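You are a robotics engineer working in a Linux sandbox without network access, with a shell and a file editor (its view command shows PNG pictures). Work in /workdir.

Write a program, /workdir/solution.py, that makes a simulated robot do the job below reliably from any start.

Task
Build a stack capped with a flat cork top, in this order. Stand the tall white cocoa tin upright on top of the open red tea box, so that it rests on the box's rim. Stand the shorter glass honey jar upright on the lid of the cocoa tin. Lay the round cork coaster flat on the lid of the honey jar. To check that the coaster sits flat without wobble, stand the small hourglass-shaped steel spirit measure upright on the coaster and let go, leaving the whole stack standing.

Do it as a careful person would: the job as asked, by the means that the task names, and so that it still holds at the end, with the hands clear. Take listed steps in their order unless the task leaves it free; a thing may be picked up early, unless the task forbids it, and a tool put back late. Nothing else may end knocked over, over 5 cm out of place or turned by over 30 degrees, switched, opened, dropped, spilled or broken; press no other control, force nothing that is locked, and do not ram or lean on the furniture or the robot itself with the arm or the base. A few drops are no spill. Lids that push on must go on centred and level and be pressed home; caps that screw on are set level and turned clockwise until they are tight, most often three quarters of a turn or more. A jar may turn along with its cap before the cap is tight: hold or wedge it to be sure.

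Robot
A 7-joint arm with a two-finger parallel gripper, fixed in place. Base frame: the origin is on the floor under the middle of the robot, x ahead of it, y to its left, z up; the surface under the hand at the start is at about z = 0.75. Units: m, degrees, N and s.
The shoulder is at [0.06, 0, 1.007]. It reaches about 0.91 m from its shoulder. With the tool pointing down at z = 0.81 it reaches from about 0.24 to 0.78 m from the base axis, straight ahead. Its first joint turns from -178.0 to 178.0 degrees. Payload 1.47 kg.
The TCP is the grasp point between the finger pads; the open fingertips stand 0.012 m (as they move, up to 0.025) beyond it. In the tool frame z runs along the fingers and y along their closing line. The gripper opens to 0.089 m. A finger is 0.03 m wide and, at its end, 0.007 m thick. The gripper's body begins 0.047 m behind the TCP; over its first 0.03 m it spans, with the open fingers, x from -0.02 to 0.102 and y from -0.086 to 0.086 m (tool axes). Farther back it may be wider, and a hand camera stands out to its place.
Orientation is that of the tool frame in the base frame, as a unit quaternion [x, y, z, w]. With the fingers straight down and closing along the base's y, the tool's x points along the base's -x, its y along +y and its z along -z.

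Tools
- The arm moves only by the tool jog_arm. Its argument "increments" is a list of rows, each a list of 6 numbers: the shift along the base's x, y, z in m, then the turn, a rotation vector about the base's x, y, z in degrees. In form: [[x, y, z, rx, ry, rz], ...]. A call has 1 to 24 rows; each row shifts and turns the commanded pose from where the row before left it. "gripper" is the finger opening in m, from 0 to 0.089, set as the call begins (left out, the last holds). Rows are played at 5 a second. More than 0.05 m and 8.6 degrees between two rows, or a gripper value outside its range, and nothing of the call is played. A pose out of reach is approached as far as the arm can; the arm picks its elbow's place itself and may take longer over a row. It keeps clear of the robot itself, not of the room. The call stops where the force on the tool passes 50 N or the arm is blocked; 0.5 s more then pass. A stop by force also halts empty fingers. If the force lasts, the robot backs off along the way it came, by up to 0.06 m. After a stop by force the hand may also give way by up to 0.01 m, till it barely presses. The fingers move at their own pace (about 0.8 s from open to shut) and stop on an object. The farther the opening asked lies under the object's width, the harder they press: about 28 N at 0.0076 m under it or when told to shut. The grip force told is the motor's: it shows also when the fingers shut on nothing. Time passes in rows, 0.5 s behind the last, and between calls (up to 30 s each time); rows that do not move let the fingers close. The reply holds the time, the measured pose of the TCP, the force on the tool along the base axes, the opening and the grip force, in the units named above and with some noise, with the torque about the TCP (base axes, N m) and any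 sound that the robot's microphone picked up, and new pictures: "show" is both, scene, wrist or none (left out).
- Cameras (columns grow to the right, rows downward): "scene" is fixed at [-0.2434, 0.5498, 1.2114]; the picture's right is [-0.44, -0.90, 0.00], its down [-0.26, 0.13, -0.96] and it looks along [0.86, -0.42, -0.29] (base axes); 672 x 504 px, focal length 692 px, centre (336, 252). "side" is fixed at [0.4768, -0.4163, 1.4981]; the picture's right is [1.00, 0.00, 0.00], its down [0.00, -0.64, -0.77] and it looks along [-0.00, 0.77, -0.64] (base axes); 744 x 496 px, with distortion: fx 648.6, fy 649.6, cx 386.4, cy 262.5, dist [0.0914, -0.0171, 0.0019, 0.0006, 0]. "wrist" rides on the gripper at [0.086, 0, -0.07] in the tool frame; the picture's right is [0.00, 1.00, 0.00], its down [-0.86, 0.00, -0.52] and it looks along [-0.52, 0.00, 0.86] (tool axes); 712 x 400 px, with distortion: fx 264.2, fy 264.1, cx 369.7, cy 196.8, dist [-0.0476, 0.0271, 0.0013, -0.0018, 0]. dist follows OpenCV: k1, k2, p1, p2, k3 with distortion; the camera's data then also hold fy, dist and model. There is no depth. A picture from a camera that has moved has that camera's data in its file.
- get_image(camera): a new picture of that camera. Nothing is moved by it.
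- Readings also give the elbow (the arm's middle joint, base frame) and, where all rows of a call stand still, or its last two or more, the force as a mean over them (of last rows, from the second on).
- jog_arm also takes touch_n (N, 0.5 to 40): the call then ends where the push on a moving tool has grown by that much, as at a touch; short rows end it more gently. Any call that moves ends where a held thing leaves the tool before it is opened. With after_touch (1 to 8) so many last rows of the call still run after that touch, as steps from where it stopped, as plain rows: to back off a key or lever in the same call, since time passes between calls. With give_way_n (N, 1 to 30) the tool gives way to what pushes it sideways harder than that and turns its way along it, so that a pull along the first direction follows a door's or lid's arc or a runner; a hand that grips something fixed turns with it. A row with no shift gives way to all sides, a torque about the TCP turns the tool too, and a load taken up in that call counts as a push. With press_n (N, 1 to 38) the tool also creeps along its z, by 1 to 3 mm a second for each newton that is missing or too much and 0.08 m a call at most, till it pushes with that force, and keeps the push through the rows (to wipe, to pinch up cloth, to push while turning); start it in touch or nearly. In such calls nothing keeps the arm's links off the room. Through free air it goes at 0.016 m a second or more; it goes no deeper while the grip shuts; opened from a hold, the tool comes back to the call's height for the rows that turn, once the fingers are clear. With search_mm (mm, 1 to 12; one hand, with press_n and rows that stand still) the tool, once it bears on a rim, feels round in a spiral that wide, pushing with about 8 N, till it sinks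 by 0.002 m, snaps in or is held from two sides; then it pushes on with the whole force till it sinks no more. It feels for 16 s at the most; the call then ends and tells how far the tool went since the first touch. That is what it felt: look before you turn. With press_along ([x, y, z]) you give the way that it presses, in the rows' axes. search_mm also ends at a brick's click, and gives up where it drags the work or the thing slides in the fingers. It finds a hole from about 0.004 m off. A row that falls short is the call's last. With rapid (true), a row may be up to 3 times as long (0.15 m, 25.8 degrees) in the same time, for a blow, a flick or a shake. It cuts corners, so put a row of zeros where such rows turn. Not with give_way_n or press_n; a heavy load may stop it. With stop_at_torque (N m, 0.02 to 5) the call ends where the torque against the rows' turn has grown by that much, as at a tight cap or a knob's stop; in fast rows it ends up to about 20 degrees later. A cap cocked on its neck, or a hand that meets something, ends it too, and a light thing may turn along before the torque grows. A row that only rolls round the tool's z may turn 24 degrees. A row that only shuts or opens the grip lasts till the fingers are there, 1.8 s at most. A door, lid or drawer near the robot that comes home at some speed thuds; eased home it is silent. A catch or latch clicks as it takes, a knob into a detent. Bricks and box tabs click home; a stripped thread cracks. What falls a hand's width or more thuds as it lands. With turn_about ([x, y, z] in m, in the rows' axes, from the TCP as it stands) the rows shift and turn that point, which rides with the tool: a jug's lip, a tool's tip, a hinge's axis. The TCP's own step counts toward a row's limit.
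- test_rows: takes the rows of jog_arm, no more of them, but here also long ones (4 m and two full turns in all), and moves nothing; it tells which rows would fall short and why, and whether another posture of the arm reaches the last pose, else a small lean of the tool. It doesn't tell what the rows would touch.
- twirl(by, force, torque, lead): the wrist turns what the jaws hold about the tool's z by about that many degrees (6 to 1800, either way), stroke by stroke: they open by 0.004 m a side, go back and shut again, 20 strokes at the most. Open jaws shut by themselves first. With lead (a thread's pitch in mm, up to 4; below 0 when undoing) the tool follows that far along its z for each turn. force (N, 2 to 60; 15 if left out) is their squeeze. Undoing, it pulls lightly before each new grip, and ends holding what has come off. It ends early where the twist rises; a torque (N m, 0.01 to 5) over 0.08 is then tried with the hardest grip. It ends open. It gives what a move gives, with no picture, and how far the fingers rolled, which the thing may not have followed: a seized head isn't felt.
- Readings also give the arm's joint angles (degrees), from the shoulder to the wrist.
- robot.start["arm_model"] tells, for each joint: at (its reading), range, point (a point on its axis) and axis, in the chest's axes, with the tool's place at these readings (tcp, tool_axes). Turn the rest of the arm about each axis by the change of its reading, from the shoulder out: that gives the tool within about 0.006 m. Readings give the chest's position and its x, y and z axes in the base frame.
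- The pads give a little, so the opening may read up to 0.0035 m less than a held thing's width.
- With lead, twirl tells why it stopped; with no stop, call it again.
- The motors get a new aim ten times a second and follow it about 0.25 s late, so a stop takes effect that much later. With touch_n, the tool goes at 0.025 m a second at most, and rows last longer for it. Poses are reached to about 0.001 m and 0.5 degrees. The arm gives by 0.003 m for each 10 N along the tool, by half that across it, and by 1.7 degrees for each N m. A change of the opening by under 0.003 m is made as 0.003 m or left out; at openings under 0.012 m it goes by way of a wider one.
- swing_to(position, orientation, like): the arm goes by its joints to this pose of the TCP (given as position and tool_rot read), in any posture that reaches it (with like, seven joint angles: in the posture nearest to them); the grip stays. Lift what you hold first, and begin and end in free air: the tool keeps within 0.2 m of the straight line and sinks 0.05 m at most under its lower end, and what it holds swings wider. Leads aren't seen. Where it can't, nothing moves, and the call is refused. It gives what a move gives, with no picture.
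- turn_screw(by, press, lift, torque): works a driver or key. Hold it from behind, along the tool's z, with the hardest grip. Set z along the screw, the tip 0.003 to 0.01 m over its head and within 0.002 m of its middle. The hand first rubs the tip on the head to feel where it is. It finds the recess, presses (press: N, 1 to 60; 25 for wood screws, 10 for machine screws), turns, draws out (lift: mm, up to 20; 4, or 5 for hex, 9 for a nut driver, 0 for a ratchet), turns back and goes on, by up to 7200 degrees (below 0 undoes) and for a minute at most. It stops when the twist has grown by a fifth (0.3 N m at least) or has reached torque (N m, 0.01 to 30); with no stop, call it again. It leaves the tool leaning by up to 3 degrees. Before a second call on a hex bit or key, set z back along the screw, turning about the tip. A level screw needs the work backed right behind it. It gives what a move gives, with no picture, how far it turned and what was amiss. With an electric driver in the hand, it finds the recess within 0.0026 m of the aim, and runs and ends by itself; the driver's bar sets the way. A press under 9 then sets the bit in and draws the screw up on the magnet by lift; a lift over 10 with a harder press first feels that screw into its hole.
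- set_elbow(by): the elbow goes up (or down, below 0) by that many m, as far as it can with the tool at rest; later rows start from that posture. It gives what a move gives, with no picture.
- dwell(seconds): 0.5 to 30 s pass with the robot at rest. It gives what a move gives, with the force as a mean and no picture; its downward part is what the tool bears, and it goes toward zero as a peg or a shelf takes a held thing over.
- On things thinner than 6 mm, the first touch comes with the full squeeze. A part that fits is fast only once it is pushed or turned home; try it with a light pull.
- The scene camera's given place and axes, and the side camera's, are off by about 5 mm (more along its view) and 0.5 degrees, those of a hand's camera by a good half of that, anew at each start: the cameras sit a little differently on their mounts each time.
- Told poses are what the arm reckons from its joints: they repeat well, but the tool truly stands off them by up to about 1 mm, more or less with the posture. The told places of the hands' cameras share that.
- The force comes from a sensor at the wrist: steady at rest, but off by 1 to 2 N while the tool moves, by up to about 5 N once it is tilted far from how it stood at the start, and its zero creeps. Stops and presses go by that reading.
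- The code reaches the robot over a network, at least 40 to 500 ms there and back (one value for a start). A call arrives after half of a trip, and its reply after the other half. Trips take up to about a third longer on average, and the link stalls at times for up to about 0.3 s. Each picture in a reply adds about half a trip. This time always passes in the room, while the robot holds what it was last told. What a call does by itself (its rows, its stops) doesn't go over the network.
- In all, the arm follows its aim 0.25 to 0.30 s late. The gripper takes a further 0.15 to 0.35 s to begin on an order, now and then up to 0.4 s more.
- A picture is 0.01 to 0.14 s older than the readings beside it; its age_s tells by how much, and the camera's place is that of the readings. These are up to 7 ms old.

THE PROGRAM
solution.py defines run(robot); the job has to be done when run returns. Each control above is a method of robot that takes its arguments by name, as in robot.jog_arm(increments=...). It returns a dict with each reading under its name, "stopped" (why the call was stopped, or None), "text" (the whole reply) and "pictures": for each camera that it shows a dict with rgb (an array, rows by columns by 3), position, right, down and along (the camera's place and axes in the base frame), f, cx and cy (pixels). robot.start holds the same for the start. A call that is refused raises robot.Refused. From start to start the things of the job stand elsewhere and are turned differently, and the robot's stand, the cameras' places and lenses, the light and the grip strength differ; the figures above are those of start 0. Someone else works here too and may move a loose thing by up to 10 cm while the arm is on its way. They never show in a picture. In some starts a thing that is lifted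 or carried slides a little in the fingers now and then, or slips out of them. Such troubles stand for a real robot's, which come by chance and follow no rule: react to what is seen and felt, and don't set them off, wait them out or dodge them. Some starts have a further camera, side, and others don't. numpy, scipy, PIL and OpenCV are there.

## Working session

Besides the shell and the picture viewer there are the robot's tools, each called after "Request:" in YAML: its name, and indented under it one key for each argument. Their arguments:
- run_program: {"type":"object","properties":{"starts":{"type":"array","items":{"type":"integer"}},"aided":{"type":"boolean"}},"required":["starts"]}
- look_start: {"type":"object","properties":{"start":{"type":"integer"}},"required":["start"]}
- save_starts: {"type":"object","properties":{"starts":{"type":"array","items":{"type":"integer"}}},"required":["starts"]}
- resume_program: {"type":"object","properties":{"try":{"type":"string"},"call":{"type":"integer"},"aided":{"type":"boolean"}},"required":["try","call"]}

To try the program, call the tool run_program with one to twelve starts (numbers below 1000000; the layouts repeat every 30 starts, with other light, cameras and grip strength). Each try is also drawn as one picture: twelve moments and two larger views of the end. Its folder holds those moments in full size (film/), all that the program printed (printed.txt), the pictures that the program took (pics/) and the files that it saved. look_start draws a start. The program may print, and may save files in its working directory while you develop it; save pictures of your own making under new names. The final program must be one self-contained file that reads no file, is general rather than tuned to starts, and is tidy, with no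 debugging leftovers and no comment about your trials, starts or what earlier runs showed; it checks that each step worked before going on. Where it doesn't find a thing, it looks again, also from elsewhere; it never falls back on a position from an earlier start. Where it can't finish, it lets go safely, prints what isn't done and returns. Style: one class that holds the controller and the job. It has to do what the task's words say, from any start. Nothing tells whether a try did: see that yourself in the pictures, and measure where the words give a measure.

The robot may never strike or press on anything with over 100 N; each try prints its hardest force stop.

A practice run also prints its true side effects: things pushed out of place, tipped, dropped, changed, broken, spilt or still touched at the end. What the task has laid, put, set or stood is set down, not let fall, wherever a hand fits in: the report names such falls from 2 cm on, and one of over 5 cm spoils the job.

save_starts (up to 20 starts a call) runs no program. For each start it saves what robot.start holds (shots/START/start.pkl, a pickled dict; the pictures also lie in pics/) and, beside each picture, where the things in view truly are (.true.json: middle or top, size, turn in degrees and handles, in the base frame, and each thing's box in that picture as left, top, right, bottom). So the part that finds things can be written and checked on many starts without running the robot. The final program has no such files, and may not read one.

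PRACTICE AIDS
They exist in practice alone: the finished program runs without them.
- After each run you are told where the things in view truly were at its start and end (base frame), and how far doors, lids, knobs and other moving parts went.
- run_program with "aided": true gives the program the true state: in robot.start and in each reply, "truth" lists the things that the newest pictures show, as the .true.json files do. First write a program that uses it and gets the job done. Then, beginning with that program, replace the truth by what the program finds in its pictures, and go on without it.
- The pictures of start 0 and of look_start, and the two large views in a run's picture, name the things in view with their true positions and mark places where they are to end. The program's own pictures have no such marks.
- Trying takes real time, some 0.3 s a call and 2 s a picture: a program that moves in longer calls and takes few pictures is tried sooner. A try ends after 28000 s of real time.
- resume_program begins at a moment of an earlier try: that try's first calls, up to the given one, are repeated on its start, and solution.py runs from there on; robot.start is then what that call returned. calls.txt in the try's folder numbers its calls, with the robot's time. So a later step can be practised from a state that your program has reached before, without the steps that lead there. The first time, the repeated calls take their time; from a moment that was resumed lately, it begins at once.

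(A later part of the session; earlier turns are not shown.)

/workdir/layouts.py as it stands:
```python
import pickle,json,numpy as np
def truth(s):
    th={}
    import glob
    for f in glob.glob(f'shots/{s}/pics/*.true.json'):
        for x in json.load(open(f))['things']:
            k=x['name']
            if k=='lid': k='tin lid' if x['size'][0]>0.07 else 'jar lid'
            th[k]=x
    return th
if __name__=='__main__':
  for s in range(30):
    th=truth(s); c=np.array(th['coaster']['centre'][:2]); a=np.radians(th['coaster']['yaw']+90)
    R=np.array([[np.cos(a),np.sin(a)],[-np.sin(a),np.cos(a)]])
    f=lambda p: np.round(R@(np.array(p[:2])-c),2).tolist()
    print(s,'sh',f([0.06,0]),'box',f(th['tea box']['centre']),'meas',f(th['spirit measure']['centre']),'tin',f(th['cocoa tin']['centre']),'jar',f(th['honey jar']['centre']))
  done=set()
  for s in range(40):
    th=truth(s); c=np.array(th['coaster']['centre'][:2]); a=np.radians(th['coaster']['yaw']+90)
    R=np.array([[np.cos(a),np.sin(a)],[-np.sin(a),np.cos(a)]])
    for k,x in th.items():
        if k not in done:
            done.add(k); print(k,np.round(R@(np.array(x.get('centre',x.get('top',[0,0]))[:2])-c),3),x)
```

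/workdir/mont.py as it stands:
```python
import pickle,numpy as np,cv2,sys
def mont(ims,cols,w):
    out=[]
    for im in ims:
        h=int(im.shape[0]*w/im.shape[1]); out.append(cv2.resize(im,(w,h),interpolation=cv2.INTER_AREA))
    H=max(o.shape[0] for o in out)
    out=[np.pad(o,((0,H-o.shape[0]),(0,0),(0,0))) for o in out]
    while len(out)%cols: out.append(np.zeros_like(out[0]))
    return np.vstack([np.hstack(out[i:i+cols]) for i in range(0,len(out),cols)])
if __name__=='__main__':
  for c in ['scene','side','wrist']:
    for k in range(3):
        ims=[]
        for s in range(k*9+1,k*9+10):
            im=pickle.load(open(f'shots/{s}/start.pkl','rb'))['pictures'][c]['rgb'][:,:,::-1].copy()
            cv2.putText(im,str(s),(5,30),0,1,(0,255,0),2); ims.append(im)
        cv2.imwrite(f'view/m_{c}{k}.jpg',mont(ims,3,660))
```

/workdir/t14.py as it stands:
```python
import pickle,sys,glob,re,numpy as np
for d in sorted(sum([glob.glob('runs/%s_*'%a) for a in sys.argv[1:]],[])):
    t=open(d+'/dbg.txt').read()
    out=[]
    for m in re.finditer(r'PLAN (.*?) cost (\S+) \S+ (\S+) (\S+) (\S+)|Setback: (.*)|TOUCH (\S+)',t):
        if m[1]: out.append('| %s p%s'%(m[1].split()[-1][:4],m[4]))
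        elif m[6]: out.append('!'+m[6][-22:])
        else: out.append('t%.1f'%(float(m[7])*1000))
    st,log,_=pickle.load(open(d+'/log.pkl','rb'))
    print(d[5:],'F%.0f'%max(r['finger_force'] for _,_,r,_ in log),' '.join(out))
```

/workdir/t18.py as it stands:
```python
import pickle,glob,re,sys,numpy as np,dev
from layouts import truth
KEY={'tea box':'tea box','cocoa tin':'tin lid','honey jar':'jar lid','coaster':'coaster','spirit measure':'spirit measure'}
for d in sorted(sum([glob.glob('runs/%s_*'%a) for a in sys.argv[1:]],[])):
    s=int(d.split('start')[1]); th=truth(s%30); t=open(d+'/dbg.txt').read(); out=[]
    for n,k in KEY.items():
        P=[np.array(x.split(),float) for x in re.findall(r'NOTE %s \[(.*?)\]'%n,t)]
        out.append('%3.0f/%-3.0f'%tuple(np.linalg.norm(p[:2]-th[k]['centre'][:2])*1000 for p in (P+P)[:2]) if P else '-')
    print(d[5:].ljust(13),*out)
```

Request:
run_program:
  starts: [40,41,42,43,44,45,46,47,48,49,50,51]

```text
start 40: the program ran to its end; ended at 231 s after 110 calls; force stops 0; side effects: none; picture: runs/021_start40/film.png
truly, at the start (base frame, m): cocoa tin middle [0.595, 0.013, 0.813], turned -73.0 degrees; tea box middle [0.498, 0.226, 0.789], turned -98.0 degrees; honey jar middle [0.661, 0.424, 0.798], turned -164.0 degrees; lid middle [0.595, 0.013, 0.87], turned -73.0 degrees; coaster middle [0.516, 0.474, 0.815], turned -45.0 degrees; lid middle [0.661, 0.424, 0.842], turned -164.0 degrees; spirit measure middle [0.316, 0.435, 0.794], turned 154.0 degrees
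truly, at the end (base frame, m): cocoa tin middle [0.5, 0.229, 0.891], turned -73.0 degrees; tea box middle [0.498, 0.226, 0.789], turned -98.0 degrees; honey jar middle [0.5, 0.229, 1.005], turned -164.0 degrees; lid middle [0.5, 0.229, 0.948], turned -73.0 degrees; coaster middle [0.506, 0.228, 1.059], turned -45.0 degrees; lid middle [0.5, 0.229, 1.049], turned -164.0 degrees; spirit measure middle [0.507, 0.231, 1.106], turned 150.0 degrees; dial middle [0.516, 0.474, 0.798], turned to 0.0 degrees (shut 0.0, open 355.0)
truly, parts that move: dial turns from 0 (shut) to 355 (open) degrees: 0 at the start, 0 to 0 on the way, 0 at the end; syrup pump slides from 0 (shut) to 13 (open) mm: -0 at the start, -0 to -0 on the way, -0 at the end; window handle turns from 0 (shut) to 90 (open) degrees: 0 at the start, 0 to 0 on the way, 0 at the end

start 41: the program ran to its end; ended at 239 s after 112 calls; force stops 0; side effects: none; picture: runs/021_start41/film.png
truly, at the start (base frame, m): cocoa tin middle [0.571, 0.082, 0.813], turned 108.0 degrees; tea box middle [0.49, 0.319, 0.789], turned 118.0 degrees; honey jar middle [0.684, 0.36, 0.798], turned -116.0 degrees; lid middle [0.571, 0.082, 0.87], turned 108.0 degrees; coaster middle [0.551, 0.439, 0.815], turned -45.0 degrees; lid middle [0.684, 0.36, 0.842], turned -116.0 degrees; spirit measure middle [0.322, 0.373, 0.794], turned -18.0 degrees
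truly, at the end (base frame, m): cocoa tin middle [0.489, 0.318, 0.891], turned 108.0 degrees; tea box middle [0.49, 0.319, 0.789], turned 118.0 degrees; honey jar middle [0.49, 0.319, 1.005], turned -116.0 degrees; lid middle [0.489, 0.318, 0.948], turned 108.0 degrees; coaster middle [0.489, 0.325, 1.059], turned -45.0 degrees; lid middle [0.49, 0.319, 1.049], turned -116.0 degrees; spirit measure middle [0.489, 0.332, 1.106], turned -25.0 degrees; dial middle [0.551, 0.439, 0.798], turned to 0.0 degrees (shut 0.0, open 355.0); kitchen timer middle [0.551, 0.439, 0.767], turned -45.0 degrees; mug middle [0.336, 0.612, 0.797], turned 155.0 degrees
truly, parts that move: dial turns from 0 (shut) to 355 (open) degrees: 0 at the start, 0 to 0 on the way, 0 at the end; kitchen scale tare button slides from 0 (shut) to 2 (open) mm: -0 at the start, -0 to -0 on the way, -0 at the end

start 42: the program ran to its end; ended at 235 s after 121 calls; force stops 0; side effects: none; picture: runs/021_start42/film.png
truly, at the start (base frame, m): cocoa tin middle [0.616, 0.111, 0.813], turned -116.0 degrees; tea box middle [0.407, 0.266, 0.789], turned 96.0 degrees; honey jar middle [0.727, 0.447, 0.798], turned -24.0 degrees; lid middle [0.616, 0.111, 0.87], turned -116.0 degrees; coaster middle [0.481, 0.509, 0.815], turned -45.0 degrees; lid middle [0.727, 0.447, 0.842], turned -24.0 degrees; spirit measure middle [0.15, 0.461, 0.794], turned -115.0 degrees
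truly, at the end (base frame, m): cocoa tin middle [0.407, 0.261, 0.891], turned -116.0 degrees; tea box middle [0.407, 0.266, 0.789], turned 96.0 degrees; honey jar middle [0.408, 0.258, 1.005], turned -24.0 degrees; lid middle [0.407, 0.261, 0.948], turned -116.0 degrees; coaster middle [0.409, 0.259, 1.059], turned -105.0 degrees; lid middle [0.408, 0.258, 1.049], turned -24.0 degrees; spirit measure middle [0.415, 0.254, 1.106], turned -159.0 degrees
truly, parts that move: dial turns from 0 (shut) to 355 (open) degrees: 0 at the start, 0 to 0 on the way, 0 at the end

start 43: the program ran to its end; ended at 245 s after 114 calls; force stops 0; side effects: none; picture: runs/021_start43/film.png
truly, at the start (base frame, m): cocoa tin middle [0.372, 0.143, 0.813], turned -28.0 degrees; tea box middle [0.281, 0.224, 0.789], turned -125.0 degrees; honey jar middle [0.587, 0.364, 0.798], turned 46.0 degrees; lid middle [0.372, 0.143, 0.87], turned -28.0 degrees; coaster middle [0.445, 0.474, 0.815], turned -45.0 degrees; lid middle [0.587, 0.364, 0.842], turned 46.0 degrees; spirit measure middle [0.119, 0.507, 0.794], turned 98.0 degrees; dial middle [0.445, 0.474, 0.798], turned to 0.0 degrees (shut 0.0, open 355.0); kitchen timer middle [0.445, 0.474, 0.767], turned -45.0 degrees
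truly, at the end (base frame, m): cocoa tin middle [0.284, 0.225, 0.891], turned -28.0 degrees; tea box middle [0.281, 0.224, 0.789], turned -125.0 degrees; honey jar middle [0.286, 0.225, 1.005], turned 46.0 degrees; lid middle [0.284, 0.225, 0.948], turned -28.0 degrees; coaster middle [0.285, 0.225, 1.059], turned -45.0 degrees; lid middle [0.286, 0.225, 1.049], turned 46.0 degrees; spirit measure middle [0.285, 0.23, 1.106], turned 52.0 degrees
truly, parts that move: dial turns from 0 (shut) to 355 (open) degrees: 0 at the start, 0 to 0 on the way, 0 at the end; syrup pump slides from 0 (shut) to 13 (open) mm: -0 at the start, -0 to -0 on the way, -0 at the end

start 44: the program ran to its end; ended at 245 s after 112 calls; force stops 0; side effects: none; picture: runs/021_start44/film.png
truly, at the start (base frame, m): cocoa tin middle [0.477, 0.255, 0.813], turned 169.0 degrees; tea box middle [0.403, 0.387, 0.789], turned 8.0 degrees; honey jar middle [0.682, 0.511, 0.798], turned -150.0 degrees; lid middle [0.477, 0.255, 0.87], turned 169.0 degrees; coaster middle [0.481, 0.509, 0.815], turned -45.0 degrees; lid middle [0.682, 0.511, 0.842], turned -150.0 degrees; spirit measure middle [0.225, 0.335, 0.794], turned -60.0 degrees
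truly, at the end (base frame, m): cocoa tin middle [0.403, 0.388, 0.891], turned 169.0 degrees; tea box middle [0.403, 0.387, 0.789], turned 8.0 degrees; honey jar middle [0.406, 0.394, 1.005], turned -151.0 degrees; lid middle [0.403, 0.388, 0.948], turned 169.0 degrees; coaster middle [0.406, 0.396, 1.059], turned -45.0 degrees; lid middle [0.406, 0.394, 1.049], turned -151.0 degrees; spirit measure middle [0.401, 0.4, 1.106], turned -61.0 degrees; dial middle [0.481, 0.509, 0.798], turned to 0.0 degrees (shut 0.0, open 355.0); kitchen timer middle [0.481, 0.509, 0.767], turned -45.0 degrees; mug middle [0.265, 0.682, 0.797], turned 155.0 degrees; opened yoghurt bottle middle [0.435, 0.718, 0.799], turned 125.0 degrees
truly, parts that move: dial turns from 0 (shut) to 355 (open) degrees: 0 at the start, 0 to 0 on the way, 0 at the end; syrup pump slides from 0 (shut) to 13 (open) mm: -0 at the start, -0 to -0 on the way, -0 at the end

start 45: the program ran to its end; ended at 86 s after 43 calls; force stops 0; side effects: none; picture: runs/021_start45/film.png
truly, at the start (base frame, m): cocoa tin middle [0.446, 0.1, 0.813], turned 39.0 degrees; tea box middle [0.541, 0.257, 0.789], turned -121.0 degrees; honey jar middle [0.663, 0.318, 0.798], turned 37.0 degrees; lid middle [0.446, 0.1, 0.87], turned 39.0 degrees; coaster middle [0.551, 0.439, 0.815], turned -45.0 degrees; lid middle [0.663, 0.318, 0.842], turned 37.0 degrees; spirit measure middle [0.387, 0.295, 0.794], turned -80.0 degrees
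truly, at the end (base frame, m): cocoa tin middle [0.543, 0.258, 0.891], turned 39.0 degrees; tea box middle [0.541, 0.257, 0.789], turned -121.0 degrees; honey jar middle [0.663, 0.318, 0.798], turned 37.0 degrees; lid middle [0.543, 0.258, 0.948], turned 39.0 degrees; coaster middle [0.551, 0.439, 0.815], turned -45.0 degrees; lid middle [0.663, 0.318, 0.842], turned 37.0 degrees; spirit measure middle [0.387, 0.295, 0.794], turned -80.0 degrees; dial middle [0.551, 0.439, 0.798], turned to 0.0 degrees (shut 0.0, open 355.0); kitchen timer middle [0.551, 0.439, 0.767], turned -45.0 degrees; green ice cream ball middle [0.827, 0.207, 0.779], turned -5.0 degrees; blue ice cream ball middle [0.836, 0.172, 0.779], turned 35.0 degrees; green ice cream ball middle [0.853, 0.234, 0.779], turned -45.0 degrees; small bowl middle [0.863, 0.198, 0.773], turned -45.0 degrees; green ice cream ball middle [0.863, 0.198, 0.767], turned -45.0 degrees; blue ice cream ball middle [0.889, 0.224, 0.779], turned -85.0 degrees; green ice cream ball middle [0.879, 0.18, 0.767], turned -5.0 degrees
truly, parts that move: dial turns from 0 (shut) to 355 (open) degrees: 0 at the start, 0 to 0 on the way, 0 at the end
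NOPLAN 0.3 NOPLAN 0.11 NOPLAN 0.05 Setback: no grip brings the honey jar onto the stack. NOPLAN 0.3 NOPLAN 0.11 NOPLAN 0.05 Setback: no grip brings the honey jar onto the stack. NOPLAN 0.3 NOPLAN 0.11 NOPLAN 0.05 Setback: no grip brings the honey jar onto the stack. NOPLAN 0.3 NOPLAN 0.11 NOPLAN 0.05 Setback: no grip brings the honey jar onto the stack. Not done: stacking the honey jar, the coaster, the spirit measure.

start 46: the program ran to its end; ended at 238 s after 112 calls; force stops 0; side effects: none; picture: runs/021_start46/film.png
truly, at the start (base frame, m): cocoa tin middle [0.42, 0.118, 0.813], turned 107.0 degrees; tea box middle [0.357, 0.311, 0.789], turned 157.0 degrees; honey jar middle [0.628, 0.47, 0.798], turned 147.0 degrees; lid middle [0.42, 0.118, 0.87], turned 107.0 degrees; coaster middle [0.375, 0.545, 0.815], turned -45.0 degrees; lid middle [0.628, 0.47, 0.842], turned 147.0 degrees; spirit measure middle [0.188, 0.375, 0.794], turned -156.0 degrees; dial middle [0.375, 0.545, 0.798], turned to 0.0 degrees (shut 0.0, open 355.0); kitchen timer middle [0.375, 0.545, 0.767], turned -45.0 degrees
truly, at the end (base frame, m): cocoa tin middle [0.356, 0.31, 0.891], turned 107.0 degrees; tea box middle [0.357, 0.311, 0.789], turned 157.0 degrees; honey jar middle [0.358, 0.311, 1.005], turned 148.0 degrees; lid middle [0.356, 0.31, 0.948], turned 107.0 degrees; coaster middle [0.358, 0.312, 1.059], turned -106.0 degrees; lid middle [0.358, 0.311, 1.049], turned 148.0 degrees; spirit measure middle [0.353, 0.317, 1.106], turned -152.0 degrees; dial middle [0.375, 0.545, 0.798], turned to 0.0 degrees (shut 0.0, open 355.0)
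truly, parts that move: dial turns from 0 (shut) to 355 (open) degrees: 0 at the start, 0 to 0 on the way, 0 at the end; window handle turns from 0 (shut) to 90 (open) degrees: 0 at the start, 0 to 0 on the way, 0 at the end; syrup pump slides from 0 (shut) to 13 (open) mm: -0 at the start, -0 to -0 on the way, -0 at the end

start 47: the program ran to its end; ended at 273 s after 112 calls; force stops 0; side effects: none; picture: runs/021_start47/film.png
truly, at the start (base frame, m): cocoa tin middle [0.379, 0.167, 0.813], turned 54.0 degrees; tea box middle [0.514, 0.204, 0.789], turned 112.0 degrees; honey jar middle [0.655, 0.429, 0.798], turned 32.0 degrees; lid middle [0.379, 0.167, 0.87], turned 54.0 degrees; coaster middle [0.445, 0.474, 0.815], turned -45.0 degrees; lid middle [0.655, 0.429, 0.842], turned 32.0 degrees; spirit measure middle [0.287, 0.378, 0.794], turned -87.0 degrees; dial middle [0.445, 0.474, 0.798], turned to 0.0 degrees (shut 0.0, open 355.0); mug middle [0.23, 0.647, 0.797], turned 155.0 degrees
truly, at the end (base frame, m): cocoa tin middle [0.514, 0.202, 0.891], turned 54.0 degrees; tea box middle [0.514, 0.204, 0.789], turned 112.0 degrees; honey jar middle [0.514, 0.204, 1.005], turned 32.0 degrees; lid middle [0.514, 0.202, 0.948], turned 54.0 degrees; coaster middle [0.516, 0.2, 1.059], turned -84.0 degrees; lid middle [0.514, 0.204, 1.049], turned 32.0 degrees; spirit measure middle [0.511, 0.202, 1.106], turned -81.0 degrees; dial middle [0.445, 0.474, 0.798], turned to 0.0 degrees (shut 0.0, open 355.0)
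truly, parts that move: dial turns from 0 (shut) to 355 (open) degrees: 0 at the start, 0 to 0 on the way, 0 at the end

start 48: the program ran to its end; ended at 240 s after 116 calls; force stops 0; side effects: none; picture: runs/021_start48/film.png
truly, at the start (base frame, m): cocoa tin middle [0.443, 0.061, 0.813], turned 107.0 degrees; tea box middle [0.283, 0.253, 0.789], turned -38.0 degrees; honey jar middle [0.556, 0.123, 0.798], turned 90.0 degrees; lid middle [0.443, 0.061, 0.87], turned 107.0 degrees; coaster middle [0.516, 0.403, 0.815], turned -45.0 degrees; lid middle [0.556, 0.123, 0.842], turned 90.0 degrees; spirit measure middle [0.232, 0.456, 0.794], turned 179.0 degrees
truly, at the end (base frame, m): cocoa tin middle [0.284, 0.253, 0.891], turned 107.0 degrees; tea box middle [0.283, 0.253, 0.789], turned -38.0 degrees; honey jar middle [0.284, 0.254, 1.005], turned 90.0 degrees; lid middle [0.284, 0.253, 0.948], turned 107.0 degrees; coaster middle [0.284, 0.257, 1.059], turned -44.0 degrees; lid middle [0.284, 0.254, 1.049], turned 90.0 degrees; spirit measure middle [0.283, 0.254, 1.106], turned 167.0 degrees
truly, parts that move: dial turns from 0 (shut) to 355 (open) degrees: 0 at the start, 0 to 0 on the way, 0 at the end; syrup pump slides from 0 (shut) to 13 (open) mm: -0 at the start, -0 to -0 on the way, -0 at the end

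start 49: the program ran to its end; ended at 232 s after 116 calls; force stops 0; side effects: mat tipped; mat was dropped, not set down; picture: runs/021_start49/film.png
truly, at the start (base frame, m): cocoa tin middle [0.59, 0.085, 0.813], turned -152.0 degrees; tea box middle [0.408, 0.108, 0.789], turned -156.0 degrees; honey jar middle [0.581, 0.253, 0.798], turned -176.0 degrees; lid middle [0.59, 0.085, 0.87], turned -152.0 degrees; coaster middle [0.445, 0.474, 0.815], turned -45.0 degrees; lid middle [0.581, 0.253, 0.842], turned -176.0 degrees; spirit measure middle [0.103, 0.397, 0.794], turned -34.0 degrees; dial middle [0.445, 0.474, 0.798], turned to 0.0 degrees (shut 0.0, open 355.0); kitchen timer middle [0.445, 0.474, 0.767], turned -45.0 degrees; opened yoghurt bottle middle [0.399, 0.683, 0.799], turned 125.0 degrees; mug middle [0.23, 0.647, 0.797], turned 155.0 degrees
truly, at the end (base frame, m): cocoa tin middle [0.409, 0.109, 0.891], turned -152.0 degrees; tea box middle [0.408, 0.108, 0.789], turned -156.0 degrees; honey jar middle [0.41, 0.109, 1.005], turned -176.0 degrees; lid middle [0.409, 0.109, 0.948], turned -152.0 degrees; coaster middle [0.566, 0.473, 0.753], turned -135.0 degrees; lid middle [0.41, 0.109, 1.049], turned -176.0 degrees; spirit measure middle [0.103, 0.397, 0.794], turned -34.0 degrees; dial middle [0.445, 0.474, 0.798], turned to 0.0 degrees (shut 0.0, open 355.0); kitchen timer middle [0.445, 0.474, 0.767], turned -45.0 degrees; foil lid of the white yoghurt bottle middle [0.649, 0.664, 0.846]; round glass middle [0.715, 0.561, 0.796], turned -45.0 degrees; lump of yoghurt slush middle [0.717, 0.561, 0.794], turned -46.0 degrees; foil lid of the dark blue yoghurt bottle middle [0.712, 0.644, 0.846]; white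 yoghurt bottle middle [0.648, 0.661, 0.799], turned 155.0 degrees; dark blue yoghurt bottle middle [0.71, 0.642, 0.799], turned 144.0 degrees; foil lid of the frosted yoghurt bottle middle [0.699, 0.699, 0.846]
truly, parts that move: dial turns from 0 (shut) to 355 (open) degrees: 0 at the start, 0 to 0 on the way, 0 at the end; syrup pump slides from 0 (shut) to 13 (open) mm: -0 at the start, -0 to -0 on the way, -0 at the end
Setback: the coaster slipped out of the fingers. MOVED coaster None NOPLAN 0.3 NOPLAN 0.11 NOPLAN 0.05 Setback: no grip brings the coaster onto the stack. NOPLAN 0.3 NOPLAN 0.11 NOPLAN 0.05 Setback: no grip brings the coaster onto the stack. NOPLAN 0.3 NOPLAN 0.11 NOPLAN 0.05 Setback: no grip brings the coaster onto the stack. Not done: stacking the coaster, the spirit measure.

start 50: the program ran to its end; ended at 266 s after 115 calls; force stops 0; side effects: none; picture: runs/021_start50/film.png
truly, at the start (base frame, m): cocoa tin middle [0.614, -0.025, 0.813], turned 23.0 degrees; tea box middle [0.501, 0.186, 0.789], turned -149.0 degrees; honey jar middle [0.611, 0.354, 0.798], turned -15.0 degrees; lid middle [0.614, -0.025, 0.87], turned 23.0 degrees; coaster middle [0.481, 0.438, 0.815], turned -45.0 degrees; lid middle [0.611, 0.354, 0.842], turned -15.0 degrees; spirit measure middle [0.162, 0.457, 0.794], turned -146.0 degrees; mug middle [0.265, 0.612, 0.797], turned 155.0 degrees
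truly, at the end (base frame, m): cocoa tin middle [0.502, 0.186, 0.891], turned 23.0 degrees; tea box middle [0.501, 0.186, 0.789], turned -149.0 degrees; honey jar middle [0.502, 0.186, 1.005], turned -15.0 degrees; lid middle [0.502, 0.186, 0.948], turned 23.0 degrees; coaster middle [0.503, 0.184, 1.059], turned -65.0 degrees; lid middle [0.502, 0.186, 1.049], turned -15.0 degrees; spirit measure middle [0.501, 0.183, 1.106], turned -137.0 degrees; dial middle [0.481, 0.438, 0.798], turned to 0.0 degrees (shut 0.0, open 355.0)
truly, parts that move: dial turns from 0 (shut) to 355 (open) degrees: 0 at the start, 0 to 0 on the way, 0 at the end; syrup pump slides from 0 (shut) to 13 (open) mm: -0 at the start, -0 to -0 on the way, -0 at the end

start 51: the program ran to its end; ended at 469 s after 260 calls; force stops 0; side effects: honey tipped; honey was dropped, not set down; picture: runs/021_start51/film.png
truly, at the start (base frame, m): cocoa tin middle [0.603, 0.033, 0.813], turned 24.0 degrees; tea box middle [0.34, 0.203, 0.789], turned 9.0 degrees; honey jar middle [0.527, 0.304, 0.798], turned -66.0 degrees; lid middle [0.603, 0.033, 0.87], turned 24.0 degrees; coaster middle [0.481, 0.439, 0.815], turned -45.0 degrees; lid middle [0.527, 0.304, 0.842], turned -66.0 degrees; spirit measure middle [0.181, 0.376, 0.794], turned -46.0 degrees
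truly, at the end (base frame, m): cocoa tin middle [0.339, 0.205, 0.891], turned 24.0 degrees; tea box middle [0.34, 0.203, 0.789], turned 9.0 degrees; honey jar middle [0.475, 0.242, 0.785], turned -40.0 degrees; lid middle [0.339, 0.205, 0.948], turned 24.0 degrees; coaster middle [0.481, 0.439, 0.815], turned -45.0 degrees; lid middle [0.447, 0.208, 0.785], turned -40.0 degrees; spirit measure middle [0.181, 0.376, 0.794], turned -46.0 degrees; dial middle [0.481, 0.439, 0.798], turned to 0.0 degrees (shut 0.0, open 355.0); kitchen timer middle [0.481, 0.439, 0.767], turned -45.0 degrees
truly, parts that move: dial turns from 0 (shut) to 355 (open) degrees: 0 at the start, 0 to 0 on the way, 0 at the end; syrup pump slides from 0 (shut) to 13 (open) mm: -0 at the start, -0 to -0 on the way, -0 at the end
Setback: the honey jar slipped out of the fingers. MOVED honey jar None Setback: the honey jar cannot be found. Setback: the honey jar cannot be found. Setback: the honey jar cannot be found. Not done: stacking the honey jar, the coaster, the spirit measure.
```

```bash
cd /workdir && python3 t14.py 021; python3 t18.py 021; cat show.sh; grep -n "PLAN coaster" -A28 runs/021_start49/dbg.txt | cut -c1-230 | head -50
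```

```text
021_start40 F28 | tin p0 t-0.3 | jar p18 t-0.2 | coas p57 t1.8 | meas p62
021_start41 F28 | tin p0 t-0.0 | jar p18 t-0.3 | coas p64 t3.3 t3.3 | meas p62
021_start42 F28 | tin p0 t-0.1 | jar p35 t-0.2 | coas p64 t5.7 t5.6 | meas p62
021_start43 F28 | tin p18 t0.1 | jar p0 t0.2 | coas p78 t1.8 | meas p68
021_start44 F28 | tin p0 t-0.2 | jar p35 t9.4 t8.9 | coas p64 t2.6 | meas p62
021_start45 F28 | tin p0 t-0.1 !ey jar onto the stack. !ey jar onto the stack. !ey jar onto the stack. !ey jar onto the stack.
021_start46 F28 | tin p0 t-0.2 | jar p35 t-0.2 | coas p71 t2.7 | meas p62
021_start47 F28 | tin p0 t0.2 | jar p35 t-0.0 | coas p57 t2.5 | meas p62
021_start48 F24 | tin p0 t-0.1 | jar p0 t0.5 | coas p78 t0.5 | meas p68
021_start49 F28 | tin p0 t-0.1 | jar p0 t-0.0 | coas p71 !ed out of the fingers. | coas p71 !oaster onto the stack. !oaster onto the stack. !oaster onto the stack.
021_start50 F28 | tin p0 t-0.3 | jar p18 t0.3 | coas p71 t1.5 | meas p62
021_start51 F24 | tin p0 t-0.1 | jar p0 !ed out of the fingers. | jar p0 !y jar cannot be found. !y jar cannot be found. !y jar cannot be found.
021_start40     3/3     2/2     2/1     2/1     2/2  
021_start41     1/1     1/2     1/1     2/1     1/1  
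021_start42     1/19    2/2     3/1     2/4     2/2  
021_start43     2/2     1/1     1/2     2/1     1/1  
021_start44     1/1     1/1     1/1     0/0     1/0  
021_start45     3/3     1/1     2/2     2/2     1/1  
021_start46     2/2     1/1     2/1     0/0     1/1  
021_start47     1/1     1/1     2/0     1/1     1/1  
021_start48     2/42    1/1     2/2     2/1     2/1  
021_start49     2/2     1/1     2/1     1/0     1/1  
021_start50     2/2     1/1     1/1     1/1     1/2  
021_start51     2/2     2/2     2/2     2/2     1/1  
# show.sh run from to
grep -v -e NOTE -e TRAVEL runs/$1/dbg.txt | sed 's/; the commanded pose.*//; s/the force on the tool changed by as much as was asked/touch/; s/ \[[- 0-9]*\] F/ F/; s/ T \[[^]]*\]//; s/jog_a //' | awk -v a="$2" -v b="$3" '$0~a{f=1} f&&$0~b{print;exit} f' | cut -c1-150
123:PLAN coaster cost 2.29 2.12 0 71 90 [  65.   35.   12.  116.  -96.   72. -123.]
124-  #68 jog_a 4 {'gripper': 0.036} t 143.9 [0.4111, 0.1091, 1.1052] [ 14 -21   2 115   1  86 -14] F [0.1, -0.2, -0.2] T [0.03, 0.02, 0.01] o 0.036  
125-TRAVEL 48 0.3 0.022 [  65.   14.   17.  119.  -84.   74. -140.]
126-  #69 swing 0 {} t 146.1 [0.5134, 0.2278, 1.1719] [ 27  -9  15 106 -43  71 -77] F [0.3, -0.6, 0.2] T [0.09, 0.05, 0.04] o 0.036  
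127-  #70 swing 0 {} t 148.4 [0.3469, 0.4753, 0.9772] [  63   14   19  119  -84   74 -140] F [0.6, -0.4, 0.1] T [0.05, 0.05, 0.07] o 0.036  
128-  #71 jog_a 1 {'show': 'wrist'} t 149.4 [0.3473, 0.4749, 0.9776] [  63   14   19  119  -84   74 -140] F [0.7, -0.5, 0.1] T [0.06, 0.06, 0.09] o 0.036  
129-SPOT coaster [-0.2 -0.5  0.  -0. ] 64 1.0 
130-NOTE coaster [0.4451 0.4743 0.817  0.    ] t 149.4
131-  #72 jog_a 7 {} t 151.7 [0.3469, 0.4741, 0.8374] [  66   32   17  118  -94   76 -123] F [0.5, -0.4, 0.1] T [0.05, 0.06, 0.08] o 0.036  
132-  #73 jog_a 1 {'show': 'wrist'} t 152.7 [0.3468, 0.474, 0.8378] [  66   32   17  118  -94   76 -123] F [0.6, -0.6, 0.1] T [0.06, 0.06, 0.1] o 0.036  
133-SPOT coaster [1.  0.4 0.1 0. ] 64 0.81 
134-NOTE coaster [0.4461 0.4747 0.8171 0.    ] t 152.7
135-  #74 jog_a 2 {} t 154.0 [0.3477, 0.4741, 0.8372] [  65   32   17  118  -93   76 -123] F [0.4, -0.5, 0.0] T [0.05, 0.02, 0.08] o 0.036  
136-  #75 jog_a 11 {'touch_n': 3} t 156.9 [0.3864, 0.4759, 0.8259] [  63   35   14  116  -97   73 -123] F [0.3, -0.4, 0.3] T [0.05, 0.07, 0.08] o 0.036  
137-  #76 jog_a 4 {'gripper': 0.0} t 159.1 [0.3866, 0.4763, 0.828] [  63   35   14  115  -97   73 -123] F [0.2, -0.9, 3.0] T [0.03, -0.2, 0.01] o 0.0077  
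138-  #77 jog_a 4 {} t 160.6 [0.3907, 0.4739, 0.8387] [  62   33   14  116  -96   72 -125] F [0.4, -0.5, 0.0] T [0.05, 0.02, 0.06] o 0.006  
139-  #78 jog_a 21 {} t 163.8 [0.3902, 0.4743, 1.0425] [  63   13   16  118  -94   79 -141] F [0.7, -0.5, 0.2] T [0.04, 0.05, 0.09] o 0.0 stopped in row 13: the held thing left the tool; the commanded pose is now the measured one 
140-Setback: the coaster slipped out of the fingers.
141:PLAN coaster cost 2.15 1.91 0 71 90 [  53.   37.   26.  116. -101.   79. -124.]
142-  #79 jog_a 4 {'gripper': 0.036} t 167.1 [0.3902, 0.4743, 1.0425] [  63   13   16  118  -94   79 -141] F [0.7, -0.5, 0.0] T [0.05, 0.03, 0.08] o 0.036  
143-TRAVEL 0 0.0 0.094 [  51.   15.   33.  119.  -87.   77. -140.]
144-  #80 swing 0 {} t 168.4 [0.3477, 0.4744, 0.9776] [  51   15   32  120  -87   77 -140] F [0.5, -0.3, 0.1] T [0.05, 0.05, 0.07] o 0.036  
145-  #81 jog_a 1 {'show': 'wrist'} t 169.3 [0.3478, 0.4744, 0.9776] [  51   15   32  120  -87   77 -140] F [0.6, -0.2, 0.1] T [0.04, 0.06, 0.05] o 0.036  
146-SPOT coaster [0. 0. 0. 0.] 64 0.02 
147-PEAKS coaster [0.33]
148-SPOT coaster [ 36. -28.   0.  -0.] 64 0.2 searched
149-  #82 jog_a 5 {} t 171.2 [0.3488, 0.4337, 1.0378] [  48    1   32  126  -81   71 -147] F [0.7, -0.3, -0.1] T [0.04, 0.03, 0.06] o 0.036  
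150-  #83 jog_a 1 {'show': 'wrist'} t 172.1 [0.3483, 0.4345, 1.0375] [  48    1   32  126  -81   71 -147] F [0.7, -0.3, 0.1] T [0.05, 0.05, 0.06] o 0.036  
151-SPOT coaster [0. 0. 0. 0.] 64 0.0 
152-PEAKS coaster [0.48]
153-SPOT coaster [ 70. -22.   0.  -0.] 64 0.0 searched
154-  #84 jog_a 6 {} t 174.3 [0.2666, 0.475, 0.978] [  57   15   37  120  -81   86 -137] F [0.5, -0.2, -0.1] T [0.04, 0.04, 0.05] o 0.036  
155-  #85 jog_a 1 {'show': 'wrist'} t 175.2 [0.2674, 0.4748, 0.9781] [  57   15   37  120  -81   86 -137] F [0.8, -0.3, 0.1] T [0.05, 0.06, 0.07] o 0.036  
156-SPOT coaster [0. 0. 0. 0.] 64 0.02 
157-PEAKS coaster [0.36]
158-SPOT coaster [ 18. -12.   0.  -0.] 64 0.19 searched
159-  #86 jog_a 5 {} t 177.1 [0.2677, 0.4336, 1.037] [  54    0   38  127  -73   80 -145] F [0.6, -0.6, 0.3] T [0.07, 0.09, 0.1] o 0.036  
160-  #87 jog_a 1 {'show': 'wrist'} t 178.0 [0.2676, 0.4342, 1.0368] [  54    0   38  127  -74   80 -145] F [0.7, -0.2, 0.0] T [0.04, 0.04, 0.04] o 0.036  
161-SPOT coaster [0. 0. 0. 0.] 64 0.02 
162-PEAKS coaster [0.39]
163-SPOT coaster [ 40. -20.   0.  -0.] 64 0.2 searched
164-MOVED coaster None
165-  #88 jog_a 4 {'gripper': 0.089} t 180.5 [0.2676, 0.4341, 1.0367] [  54    0   38  127  -74   80 -145] F [0.7, -0.2, 0.0] T [0.04, 0.04, 0.03] o 0.0888  
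166-TRAVEL 0 0.0 0.044 [ 64. -22.  -0. 114.  -0.  62.   0.]
167-  #89 swing 0 {} t 182.9 [0.2708, 0.3972, 1.0614] [ 58 -11  20 120 -37  71 -72] F [0.5, -0.4, 0.0] T [0.07, 0.06, 0.04] o 0.0888  
168-  #90 swing 0 {} t 185.2 [0.2584, 0.4152, 1.1762] [ 62 -22   2 114   1  62   0] F [0.2, -0.4, -0.2] T [0.07, 0.04, 0.05] o 0.0888  
169-  #91 jog_a 1 {'show': 'wrist'} t 186.2 [0.2584, 0.4152, 1.1759] [ 62 -22   2 114   1  62   0] F [0.2, -0.1, -0.2] T [0.04, 0.03, 0.03] o 0.0888  
```

```bash
cd /workdir && grep -n "PLAN honey" -A24 runs/021_start51/dbg.txt | cut -c1-230 | head -40; tail -22 runs/021_start45/dbg.txt | cut -c1-200
```

```text
91:PLAN honey jar cost 0.14 0.13 330 0 0 [ 28.  28.   6. 107.  -4.  45.  66.]
92-  #48 jog_a 4 {'gripper': 0.089} t 100.2 [0.3409, 0.2046, 1.0275] [ 28 -26   7 132   3  74  33] F [0.0, -0.2, -0.3] T [0.03, 0.0, -0.01] o 0.0887  
93-TRAVEL 4 0.04 0.042 [27. 18.  6. 99. -2. 63. 65.]
94-  #49 swing 0 {} t 101.7 [0.448, 0.261, 1.015] [ 24  -4  10 113   0  68  49] F [-0.1, -0.7, -0.5] T [0.09, -0.03, -0.01] o 0.0887  
95-  #50 swing 0 {} t 103.3 [0.5285, 0.304, 0.9338] [25 19  9 99 -3 63 65] F [-0.4, -0.7, -0.1] T [0.09, -0.06, 0.0] o 0.0887  
96-  #51 jog_a 1 {'show': 'wrist'} t 104.3 [0.5285, 0.304, 0.9339] [25 19  9 99 -3 63 65] F [-0.1, -0.2, -0.2] T [0.03, -0.01, 0.0] o 0.0887  
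97-SPOT honey jar [ 0.3 -1.3 -0.  -0. ] 64 0.98 
98-NOTE honey jar [0.5287 0.3025 0.849  0.    ] t 104.3
99-  #52 jog_a 4 {} t 106.1 [0.5284, 0.3026, 0.8834] [ 25  22   8 103  -4  56  66] F [-0.2, -0.2, -0.4] T [0.01, -0.03, 0.0] o 0.0887  
100-  #53 jog_a 1 {'show': 'wrist'} t 107.1 [0.5282, 0.3027, 0.8843] [ 25  22   8 103  -4  56  66] F [-0.3, -0.2, -0.2] T [0.02, -0.04, 0.0] o 0.0887  
101-SPOT honey jar [-0.5  0.1 -0.  -0. ] 64 0.94 
102-NOTE honey jar [ 0.5282  0.3026  0.849  -0.    ] t 107.1
103-  #54 jog_a 2 {} t 108.6 [0.5282, 0.3028, 0.8842] [ 25  22   9 103  -4  56  65] F [-0.3, -0.1, 0.1] T [0.02, -0.04, 0.0] o 0.0887  
104-  #55 jog_a 19 {'touch_n': 3} t 113.2 [0.5284, 0.302, 0.8071] [ 26  28   8 107  -5  45  66] F [-0.1, -0.3, -0.4] T [0.05, -0.02, 0.0] o 0.0887  
105-  #56 jog_a 4 {'gripper': 0.0} t 115.2 [0.5289, 0.302, 0.8075] [ 26  28   8 107  -5  45  66] F [-0.9, -0.6, 0.1] T [0.02, -0.1, 0.0] o 0.0691  
106-  #57 jog_a 16 {} t 117.9 [0.5283, 0.303, 0.9629] [25 17  9 96 -3 67 64] F [-0.7, -0.1, -0.3] T [0.03, -0.08, 0.0] o 0.0279 stopped in row 10: the held thing left the tool; the commanded pose is now the measured one ['heard: t
107-Setback: the honey jar slipped out of the fingers.
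108:PLAN honey jar cost 0.04 0.04 330 0 0 [ 27.  28.   6. 107.  -4.  45.  66.]
109-  #58 jog_a 4 {'gripper': 0.089} t 121.3 [0.5281, 0.3032, 0.9634] [25 17  9 96 -3 67 64] F [-0.1, -0.5, -0.2] T [0.08, -0.02, 0.0] o 0.0883  
110-TRAVEL 0 0.0 0.059 [27. 18.  7. 99. -3. 63. 65.]
111-  #59 swing 0 {} t 122.4 [0.5282, 0.3025, 0.9339] [26 18  8 99 -3 63 65] F [-0.2, -0.3, -0.2] T [0.06, -0.03, 0.0] o 0.0883  
112-  #60 jog_a 1 {'show': 'wrist'} t 123.5 [0.528, 0.3026, 0.9341] [26 18  8 99 -3 63 65] F [-0.4, -0.2, -0.1] T [0.02, -0.06, 0.0] o 0.0883  
113-SPOT honey jar [0. 0. 0. 0.] 64 0.02 
114-PEAKS honey jar [0.23]
115-SPOT honey jar [ -70. -130.    0.    0.] 64 0.05 searched
116-  #61 jog_a 5 {} t 125.5 [0.5287, 0.2618, 0.9943] [22 12  7 98 -2 70 60] F [-0.4, -0.3, 0.0] T [0.04, -0.06, 0.0] o 0.0883  
117-  #62 jog_a 1 {'show': 'wrist'} t 126.5 [0.5286, 0.2622, 0.9937] [23 12  7 98 -2 70 61] F [-0.3, -0.4, 0.0] T [0.05, -0.05, 0.0] o 0.0883  
118-SPOT honey jar [0. 0. 0. 0.] 64 0.0 
119-PEAKS honey jar []
120-  #63 jog_a 5 {} t 128.5 [0.5276, 0.3434, 0.9941] [28 21 10 85 -4 74 69] F [-0.4, -0.5, 0.0] T [0.07, -0.06, 0.0] o 0.0883  
121-  #64 jog_a 1 {'show': 'wrist'} t 129.5 [0.5276, 0.3429, 0.994] [28 21 10 85 -4 74 69] F [-0.4, -0.2, -0.3] T [0.03, -0.06, 0.0] o 0.0883  
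122-SPOT honey jar [0. 0. 0. 0.] 64 0.0 
123-PEAKS honey jar [0.29]
124-SPOT honey jar [ -88. -128.    0.    0.] 64 0.08 searched
125-  #65 jog_a 5 {} t 131.5 [0.5274, 0.3825, 0.9339] [32 28 10 85 -5 68 73] F [-0.3, -0.4, -0.4] T [0.06, -0.04, 0.0] o 0.0883  
126-  #66 jog_a 1 {'show': 'wrist'} t 132.5 [0.5276, 0.3823, 0.9345] [31 28 10 85 -5 68 73] F [-0.2, -0.4, -0.2] T [0.05, -0.04, 0.0] o 0.0883  
127-SPOT honey jar [0. 0. 0. 0.] 64 0.0 
128-PEAKS honey jar [0.22]
129-SPOT honey jar [-40. -54.   0.   0.] 64 0.02 searched
130-MOVED honey jar None
  #41 jog_a 4 {'gripper': 0.089} t 83.0 [0.5443, 0.2579, 0.9366] [ 25  16   4 101  -1  62  14] F [0.0, 0.1, -0.5] T [-0.01, -0.01, 0.01] o 0.0889  
  #42 jog_a 8 {} t 85.3 [0.5441, 0.2582, 1.0272] [25 14  4 90 -1 76 14] F [0.2, 0.2, -0.3] T [-0.04, 0.04, 0.0] o 0.0889  
  #43 jog_a 1 {'show': 'wrist'} t 86.2 [0.5442, 0.2581, 1.0269] [25 14  4 90 -1 76 14] F [0.1, -0.1, -0.6] T [0.01, 0.01, 0.0] o 0.0889  
SPOT cocoa tin [ 0.5  0.6 -0.   0. ] 64 0.98 
NOTE cocoa tin [0.544  0.2582 0.957  1.0321] t 86.2
NOPLAN 0.3
NOPLAN 0.11
NOPLAN 0.05
Setback: no grip brings the honey jar onto the stack.
NOPLAN 0.3
NOPLAN 0.11
NOPLAN 0.05
Setback: no grip brings the honey jar onto the stack.
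NOPLAN 0.3
NOPLAN 0.11
NOPLAN 0.05
Setback: no grip brings the honey jar onto the stack.
NOPLAN 0.3
NOPLAN 0.11
NOPLAN 0.05
Setback: no grip brings the honey jar onto the stack.
Not done: stacking the honey jar, the coaster, the spirit measure.
```

View /workdir/runs/021_start51/film.png

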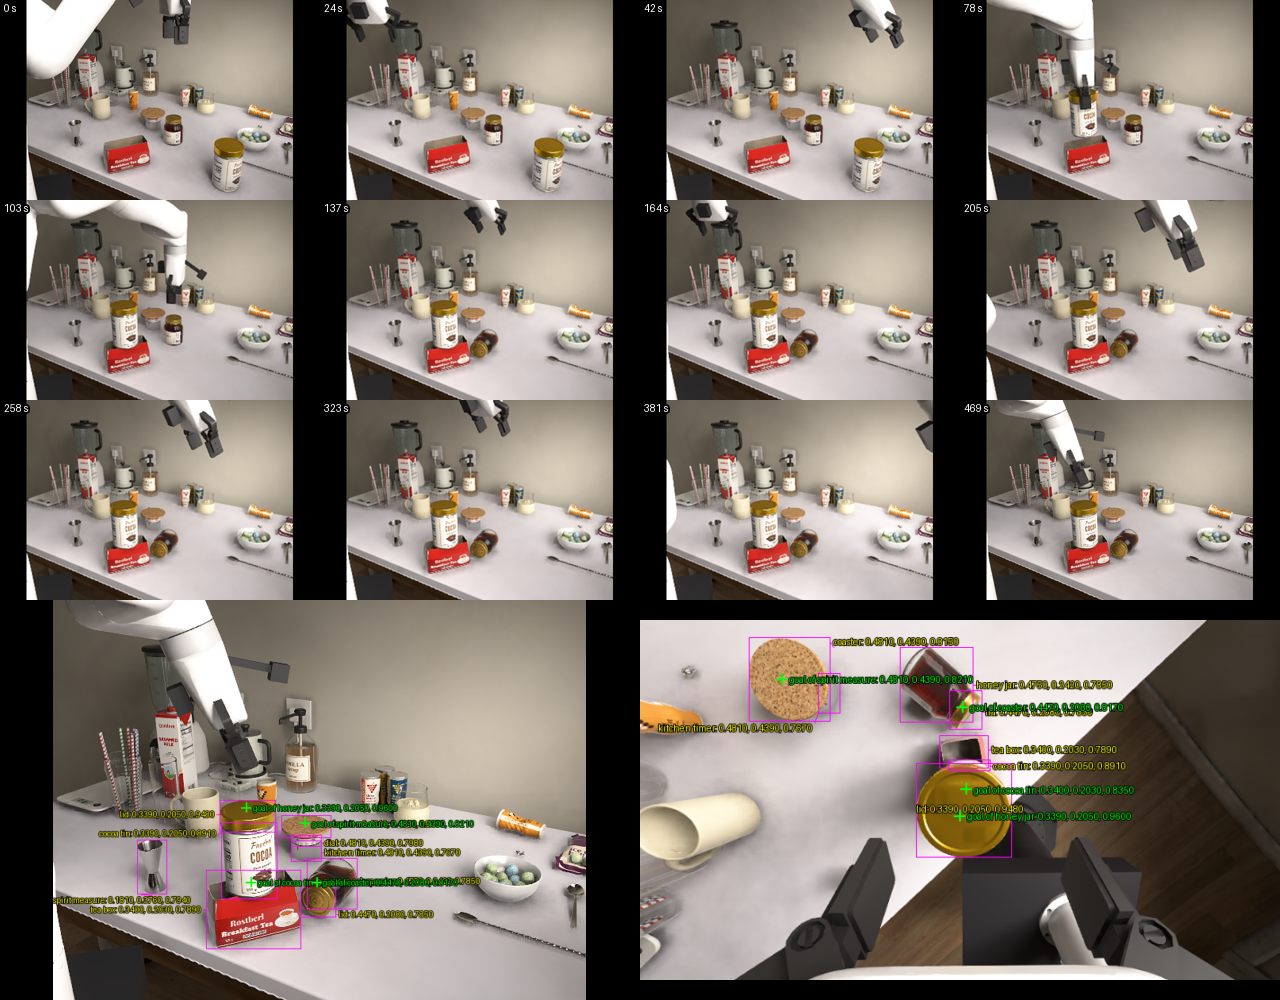

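```bash
cd /workdir && for s in 42 48; do grep -n "PLAN cocoa" -A42 runs/021_start$s/dbg.txt | grep -E "SPOT tea|PEAKS|wrist" | cut -c1-100; done; cat pv.py ov.py rs.py
```

```text
57-  #28 jog_a 1 {'show': 'wrist'} t 49.9 [0.6174, 0.1107, 0.9833] [14 19 -3 90  1 71 -4] F [0.4, -0
61-  #30 jog_a 1 {'show': 'wrist'} t 52.3 [0.6181, 0.1103, 0.9325] [11 21  0 96  0 64 -4] F [0.1, -0
69-  #36 jog_a 1 {'show': 'wrist'} t 66.4 [0.4081, 0.2653, 0.9769] [ 24  -6  13 122   2  64  21] F [
70-SPOT tea box [-1.5 -1.4  0.  -3.6] 24 0.75 
71-PEAKS tea box [0.4, 0.25]
72-SPOT tea box [  -4.  -130.     0.   675.6] 47 0.0 searched
73-SPOT tea box [  17.8   -0.8    0.  -121.1] 43 0.58 searched
76-  #38 jog_a 1 {'show': 'wrist'} t 68.5 [0.426, 0.2648, 0.9775] [ 24  -4  12 119   1  64  20] F [0
77-SPOT tea box [ -7.3   0.5  -0.  -32.9] 18 0.94 
78-PEAKS tea box [0.34]
79-SPOT tea box [ -17.8 -131.8   -0.   794.3] 41 0.39 searched
81-  #40 jog_a 1 {'show': 'wrist'} t 71.7 [0.3467, 0.3853, 1.0367] [ 32   0  22 105   0  74  39] F [
82-SPOT tea box [0. 0. 0. 0.] 64 0.09 
83-PEAKS tea box [0.8, 0.51, 0.5]
84-SPOT tea box [-17.8  -3.4   0.  121.4] 64 0.94 searched
85-SPOT tea box [-82.  -74.    0.  796.7] 64 0.06 searched
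88-  #42 jog_a 1 {'show': 'wrist'} t 75.0 [0.4075, 0.2615, 0.9774] [ 24  -7  13 123   2  64  21] F [
89-SPOT tea box [-1.6  3.5  0.  -5.4] 22 0.86 
90-PEAKS tea box [0.41, 0.25]
91-SPOT tea box [  -3.1 -131.1    0.   670.6] 48 0.38 searched
92-SPOT tea box [ 20.1   6.5   0.  147.6] 44 0.52 searched
94-  #44 jog_a 1 {'show': 'wrist'} t 78.3 [0.3273, 0.3815, 0.9774] [ 32  -2  23 117   1  64  40] F [
59-  #29 jog_a 1 {'show': 'wrist'} t 52.2 [0.4432, 0.0615, 0.9829] [  6 -16   3 131   1  65  -6] F [
63-  #31 jog_a 1 {'show': 'wrist'} t 54.9 [0.4443, 0.0609, 0.9331] [  6 -13   2 137   1  56  -7] F [
71-  #37 jog_a 1 {'show': 'wrist'} t 69.4 [0.2845, 0.2544, 0.9745] [ 23 -28  22 140  11  67  24] F [
72-SPOT tea box [ 0.  -1.5 -0.  -7.9] 18 1.0 
73-PEAKS tea box [0.46, 0.26, 0.25]
74-SPOT tea box [  38.  -128.     0.  -128.1] 64 0.31 searched
75-SPOT tea box [   19.3   -38.6    -0.  -1594. ] 38 0.55 searched
78-  #39 jog_a 1 {'show': 'wrist'} t 72.2 [0.3038, 0.2158, 0.9747] [ 21 -30  18 142   9  67  18] F [
79-SPOT tea box [ -4.6  -1.7   0.  -51.1] 17 0.65 
80-PEAKS tea box [0.45, 0.3]
81-SPOT tea box [  54.  -130.     0.  1465.9] 64 0.31 searched
82-SPOT tea box [ -12.2   50.1    0.  1667.3] 38 0.45 searched
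84-  #41 jog_a 1 {'show': 'wrist'} t 75.5 [0.264, 0.3354, 0.9745] [ 24 -18  31 131  10  65  35] F [0
85-SPOT tea box [0. 0. 0. 0.] 64 0.05 
86-PEAKS tea box [0.5, 0.5, 0.38]
87-SPOT tea box [  30.   -84.     0.  1465.9] 64 0.31 searched
88-SPOT tea box [ -18.3   36.4   -0.  1576.2] 41 0.9 searched
91-  #43 jog_a 1 {'show': 'wrist'} t 78.6 [0.2848, 0.2519, 0.9744] [ 23 -28  22 140  11  67  23] F [
92-SPOT tea box [-0.9  0.9 -0.   8. ] 18 1.0 
93-PEAKS tea box [0.47, 0.27, 0.26]
94-SPOT tea box [  38.  -128.     0.  -110.3] 64 0.36 searched
95-SPOT tea box [  20.    24.     0.  -197.5] 45 0.07 searched
97-  #45 jog_a 1 {'show': 'wrist'} t 81.9 [0.2844, 0.1321, 1.0343] [ 20 -44   8 142   5  82   9] F [
# pv.py cols width run call[:cam] ...
import pickle,sys,cv2,glob,numpy as np
from mont import mont
ims=[]
for a in sys.argv[3:]:
    if 'start' in a or a=='last':
        run=sorted(glob.glob('runs/*'))[-1][5:] if a=='last' else a; st,log,_=pickle.load(open(f'runs/{run}/log.pkl','rb')); continue
    c,cam=(a.split(':')+['wrist'])[:2]; c=int(c)
    if c<0: c+=len(log)+1
    while cam not in log[c-1][2]['pictures']: c-=1
    im=log[c-1][2]['pictures'][cam]['rgb'][...,::-1].copy(); cv2.putText(im,'%s #%d'%(run,c),(5,18),0,.55,(0,200,0),2); ims.append(im)
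cv2.imwrite('view/a.jpg',mont(ims,int(sys.argv[1]),int(sys.argv[2])))
# overlay: run call:name ...   (crop round the thing with the fitted outline and matched edges)
import sys,pickle,cv2,numpy as np,dev,types
from mont import mont
m=dev.build(); NM={'box':m.BOX,'tin':m.TIN,'jar':m.JAR,'coaster':m.COASTER,'measure':m.MEASURE}
def state(run,c):
    st,log,cl=pickle.load(open(f'runs/{run}/log.pkl','rb')); b=m.StackBuilder(types.SimpleNamespace(start=st))
    k,a,r,s=log[c-1]; b.held=s['held']; b.places=dict(s['places']); b.mount_error=s['mount_error']; b.stacked=s['stacked']; b.reading=r
    return b,r
def crop(b,v,r,name,place,Z=440):
    mt=b.match_outline(name,place,v,.005); c=b.project(v,place[:3]); rad=max(40,(.08 if name==m.BOX else m.SHAPES[name].body*1.7)*v.focal[0]/((place[:3]-v.origin)@v.axes[:,2]))
    s=Z/2/rad; M=np.array([[s,0,Z/2-s*c[0]],[0,s,Z/2-s*c[1]]])
    im=r['pictures']['wrist']['rgb'][...,::-1].copy(); im[v.usable==0]//=2; im=cv2.warpAffine(im,M,(Z,Z),flags=cv2.INTER_CUBIC)
    T=lambda p:tuple(np.round(M@np.r_[p,1]).astype(int).tolist())
    for p in b.project(v,b.outline(name,place[3])[0]+place[:3]): cv2.circle(im,T(p),1,(255,0,0),-1)
    for p in b.project(v,b.outline(name,place[3])[0][mt.index]+place[:3]-mt.drop[:,None]*m.UP): cv2.circle(im,T(p),1,(0,0,255),-1)
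    for p in mt.edge: cv2.circle(im,T(p),1,(0,255,0),-1)
    return im
if __name__=='__main__':
  ims=[]
  for a in sys.argv[1:]:
    if ':' not in a: run=a; continue
    c,n=a.split(':'); b,r=state(run,int(c)); v=b.make_view(r); im=crop(b,v,r,NM[n],b.places[NM[n]])
    cv2.putText(im,run[4:]+' '+a+' %d %.2f'%b.support(NM[n],b.places[NM[n]],v),(5,18),0,.55,(0,200,0),2); ims.append(im)
  cv2.imwrite('view/a.jpg',mont(ims,4,440))
import json,sys
def rs(t,c,code=None): json.dump({'try':t,'call':c,'code':code},open('/workdir/resume.json','w'))
if __name__=='__main__': rs(sys.argv[1],int(sys.argv[2]),open(sys.argv[3]).read() if len(sys.argv)>3 else None)
```

```bash
cd /workdir && python3 pv.py 2 560 021_start42 36 40 021_start48 37 41
```

```text
(no output)
```

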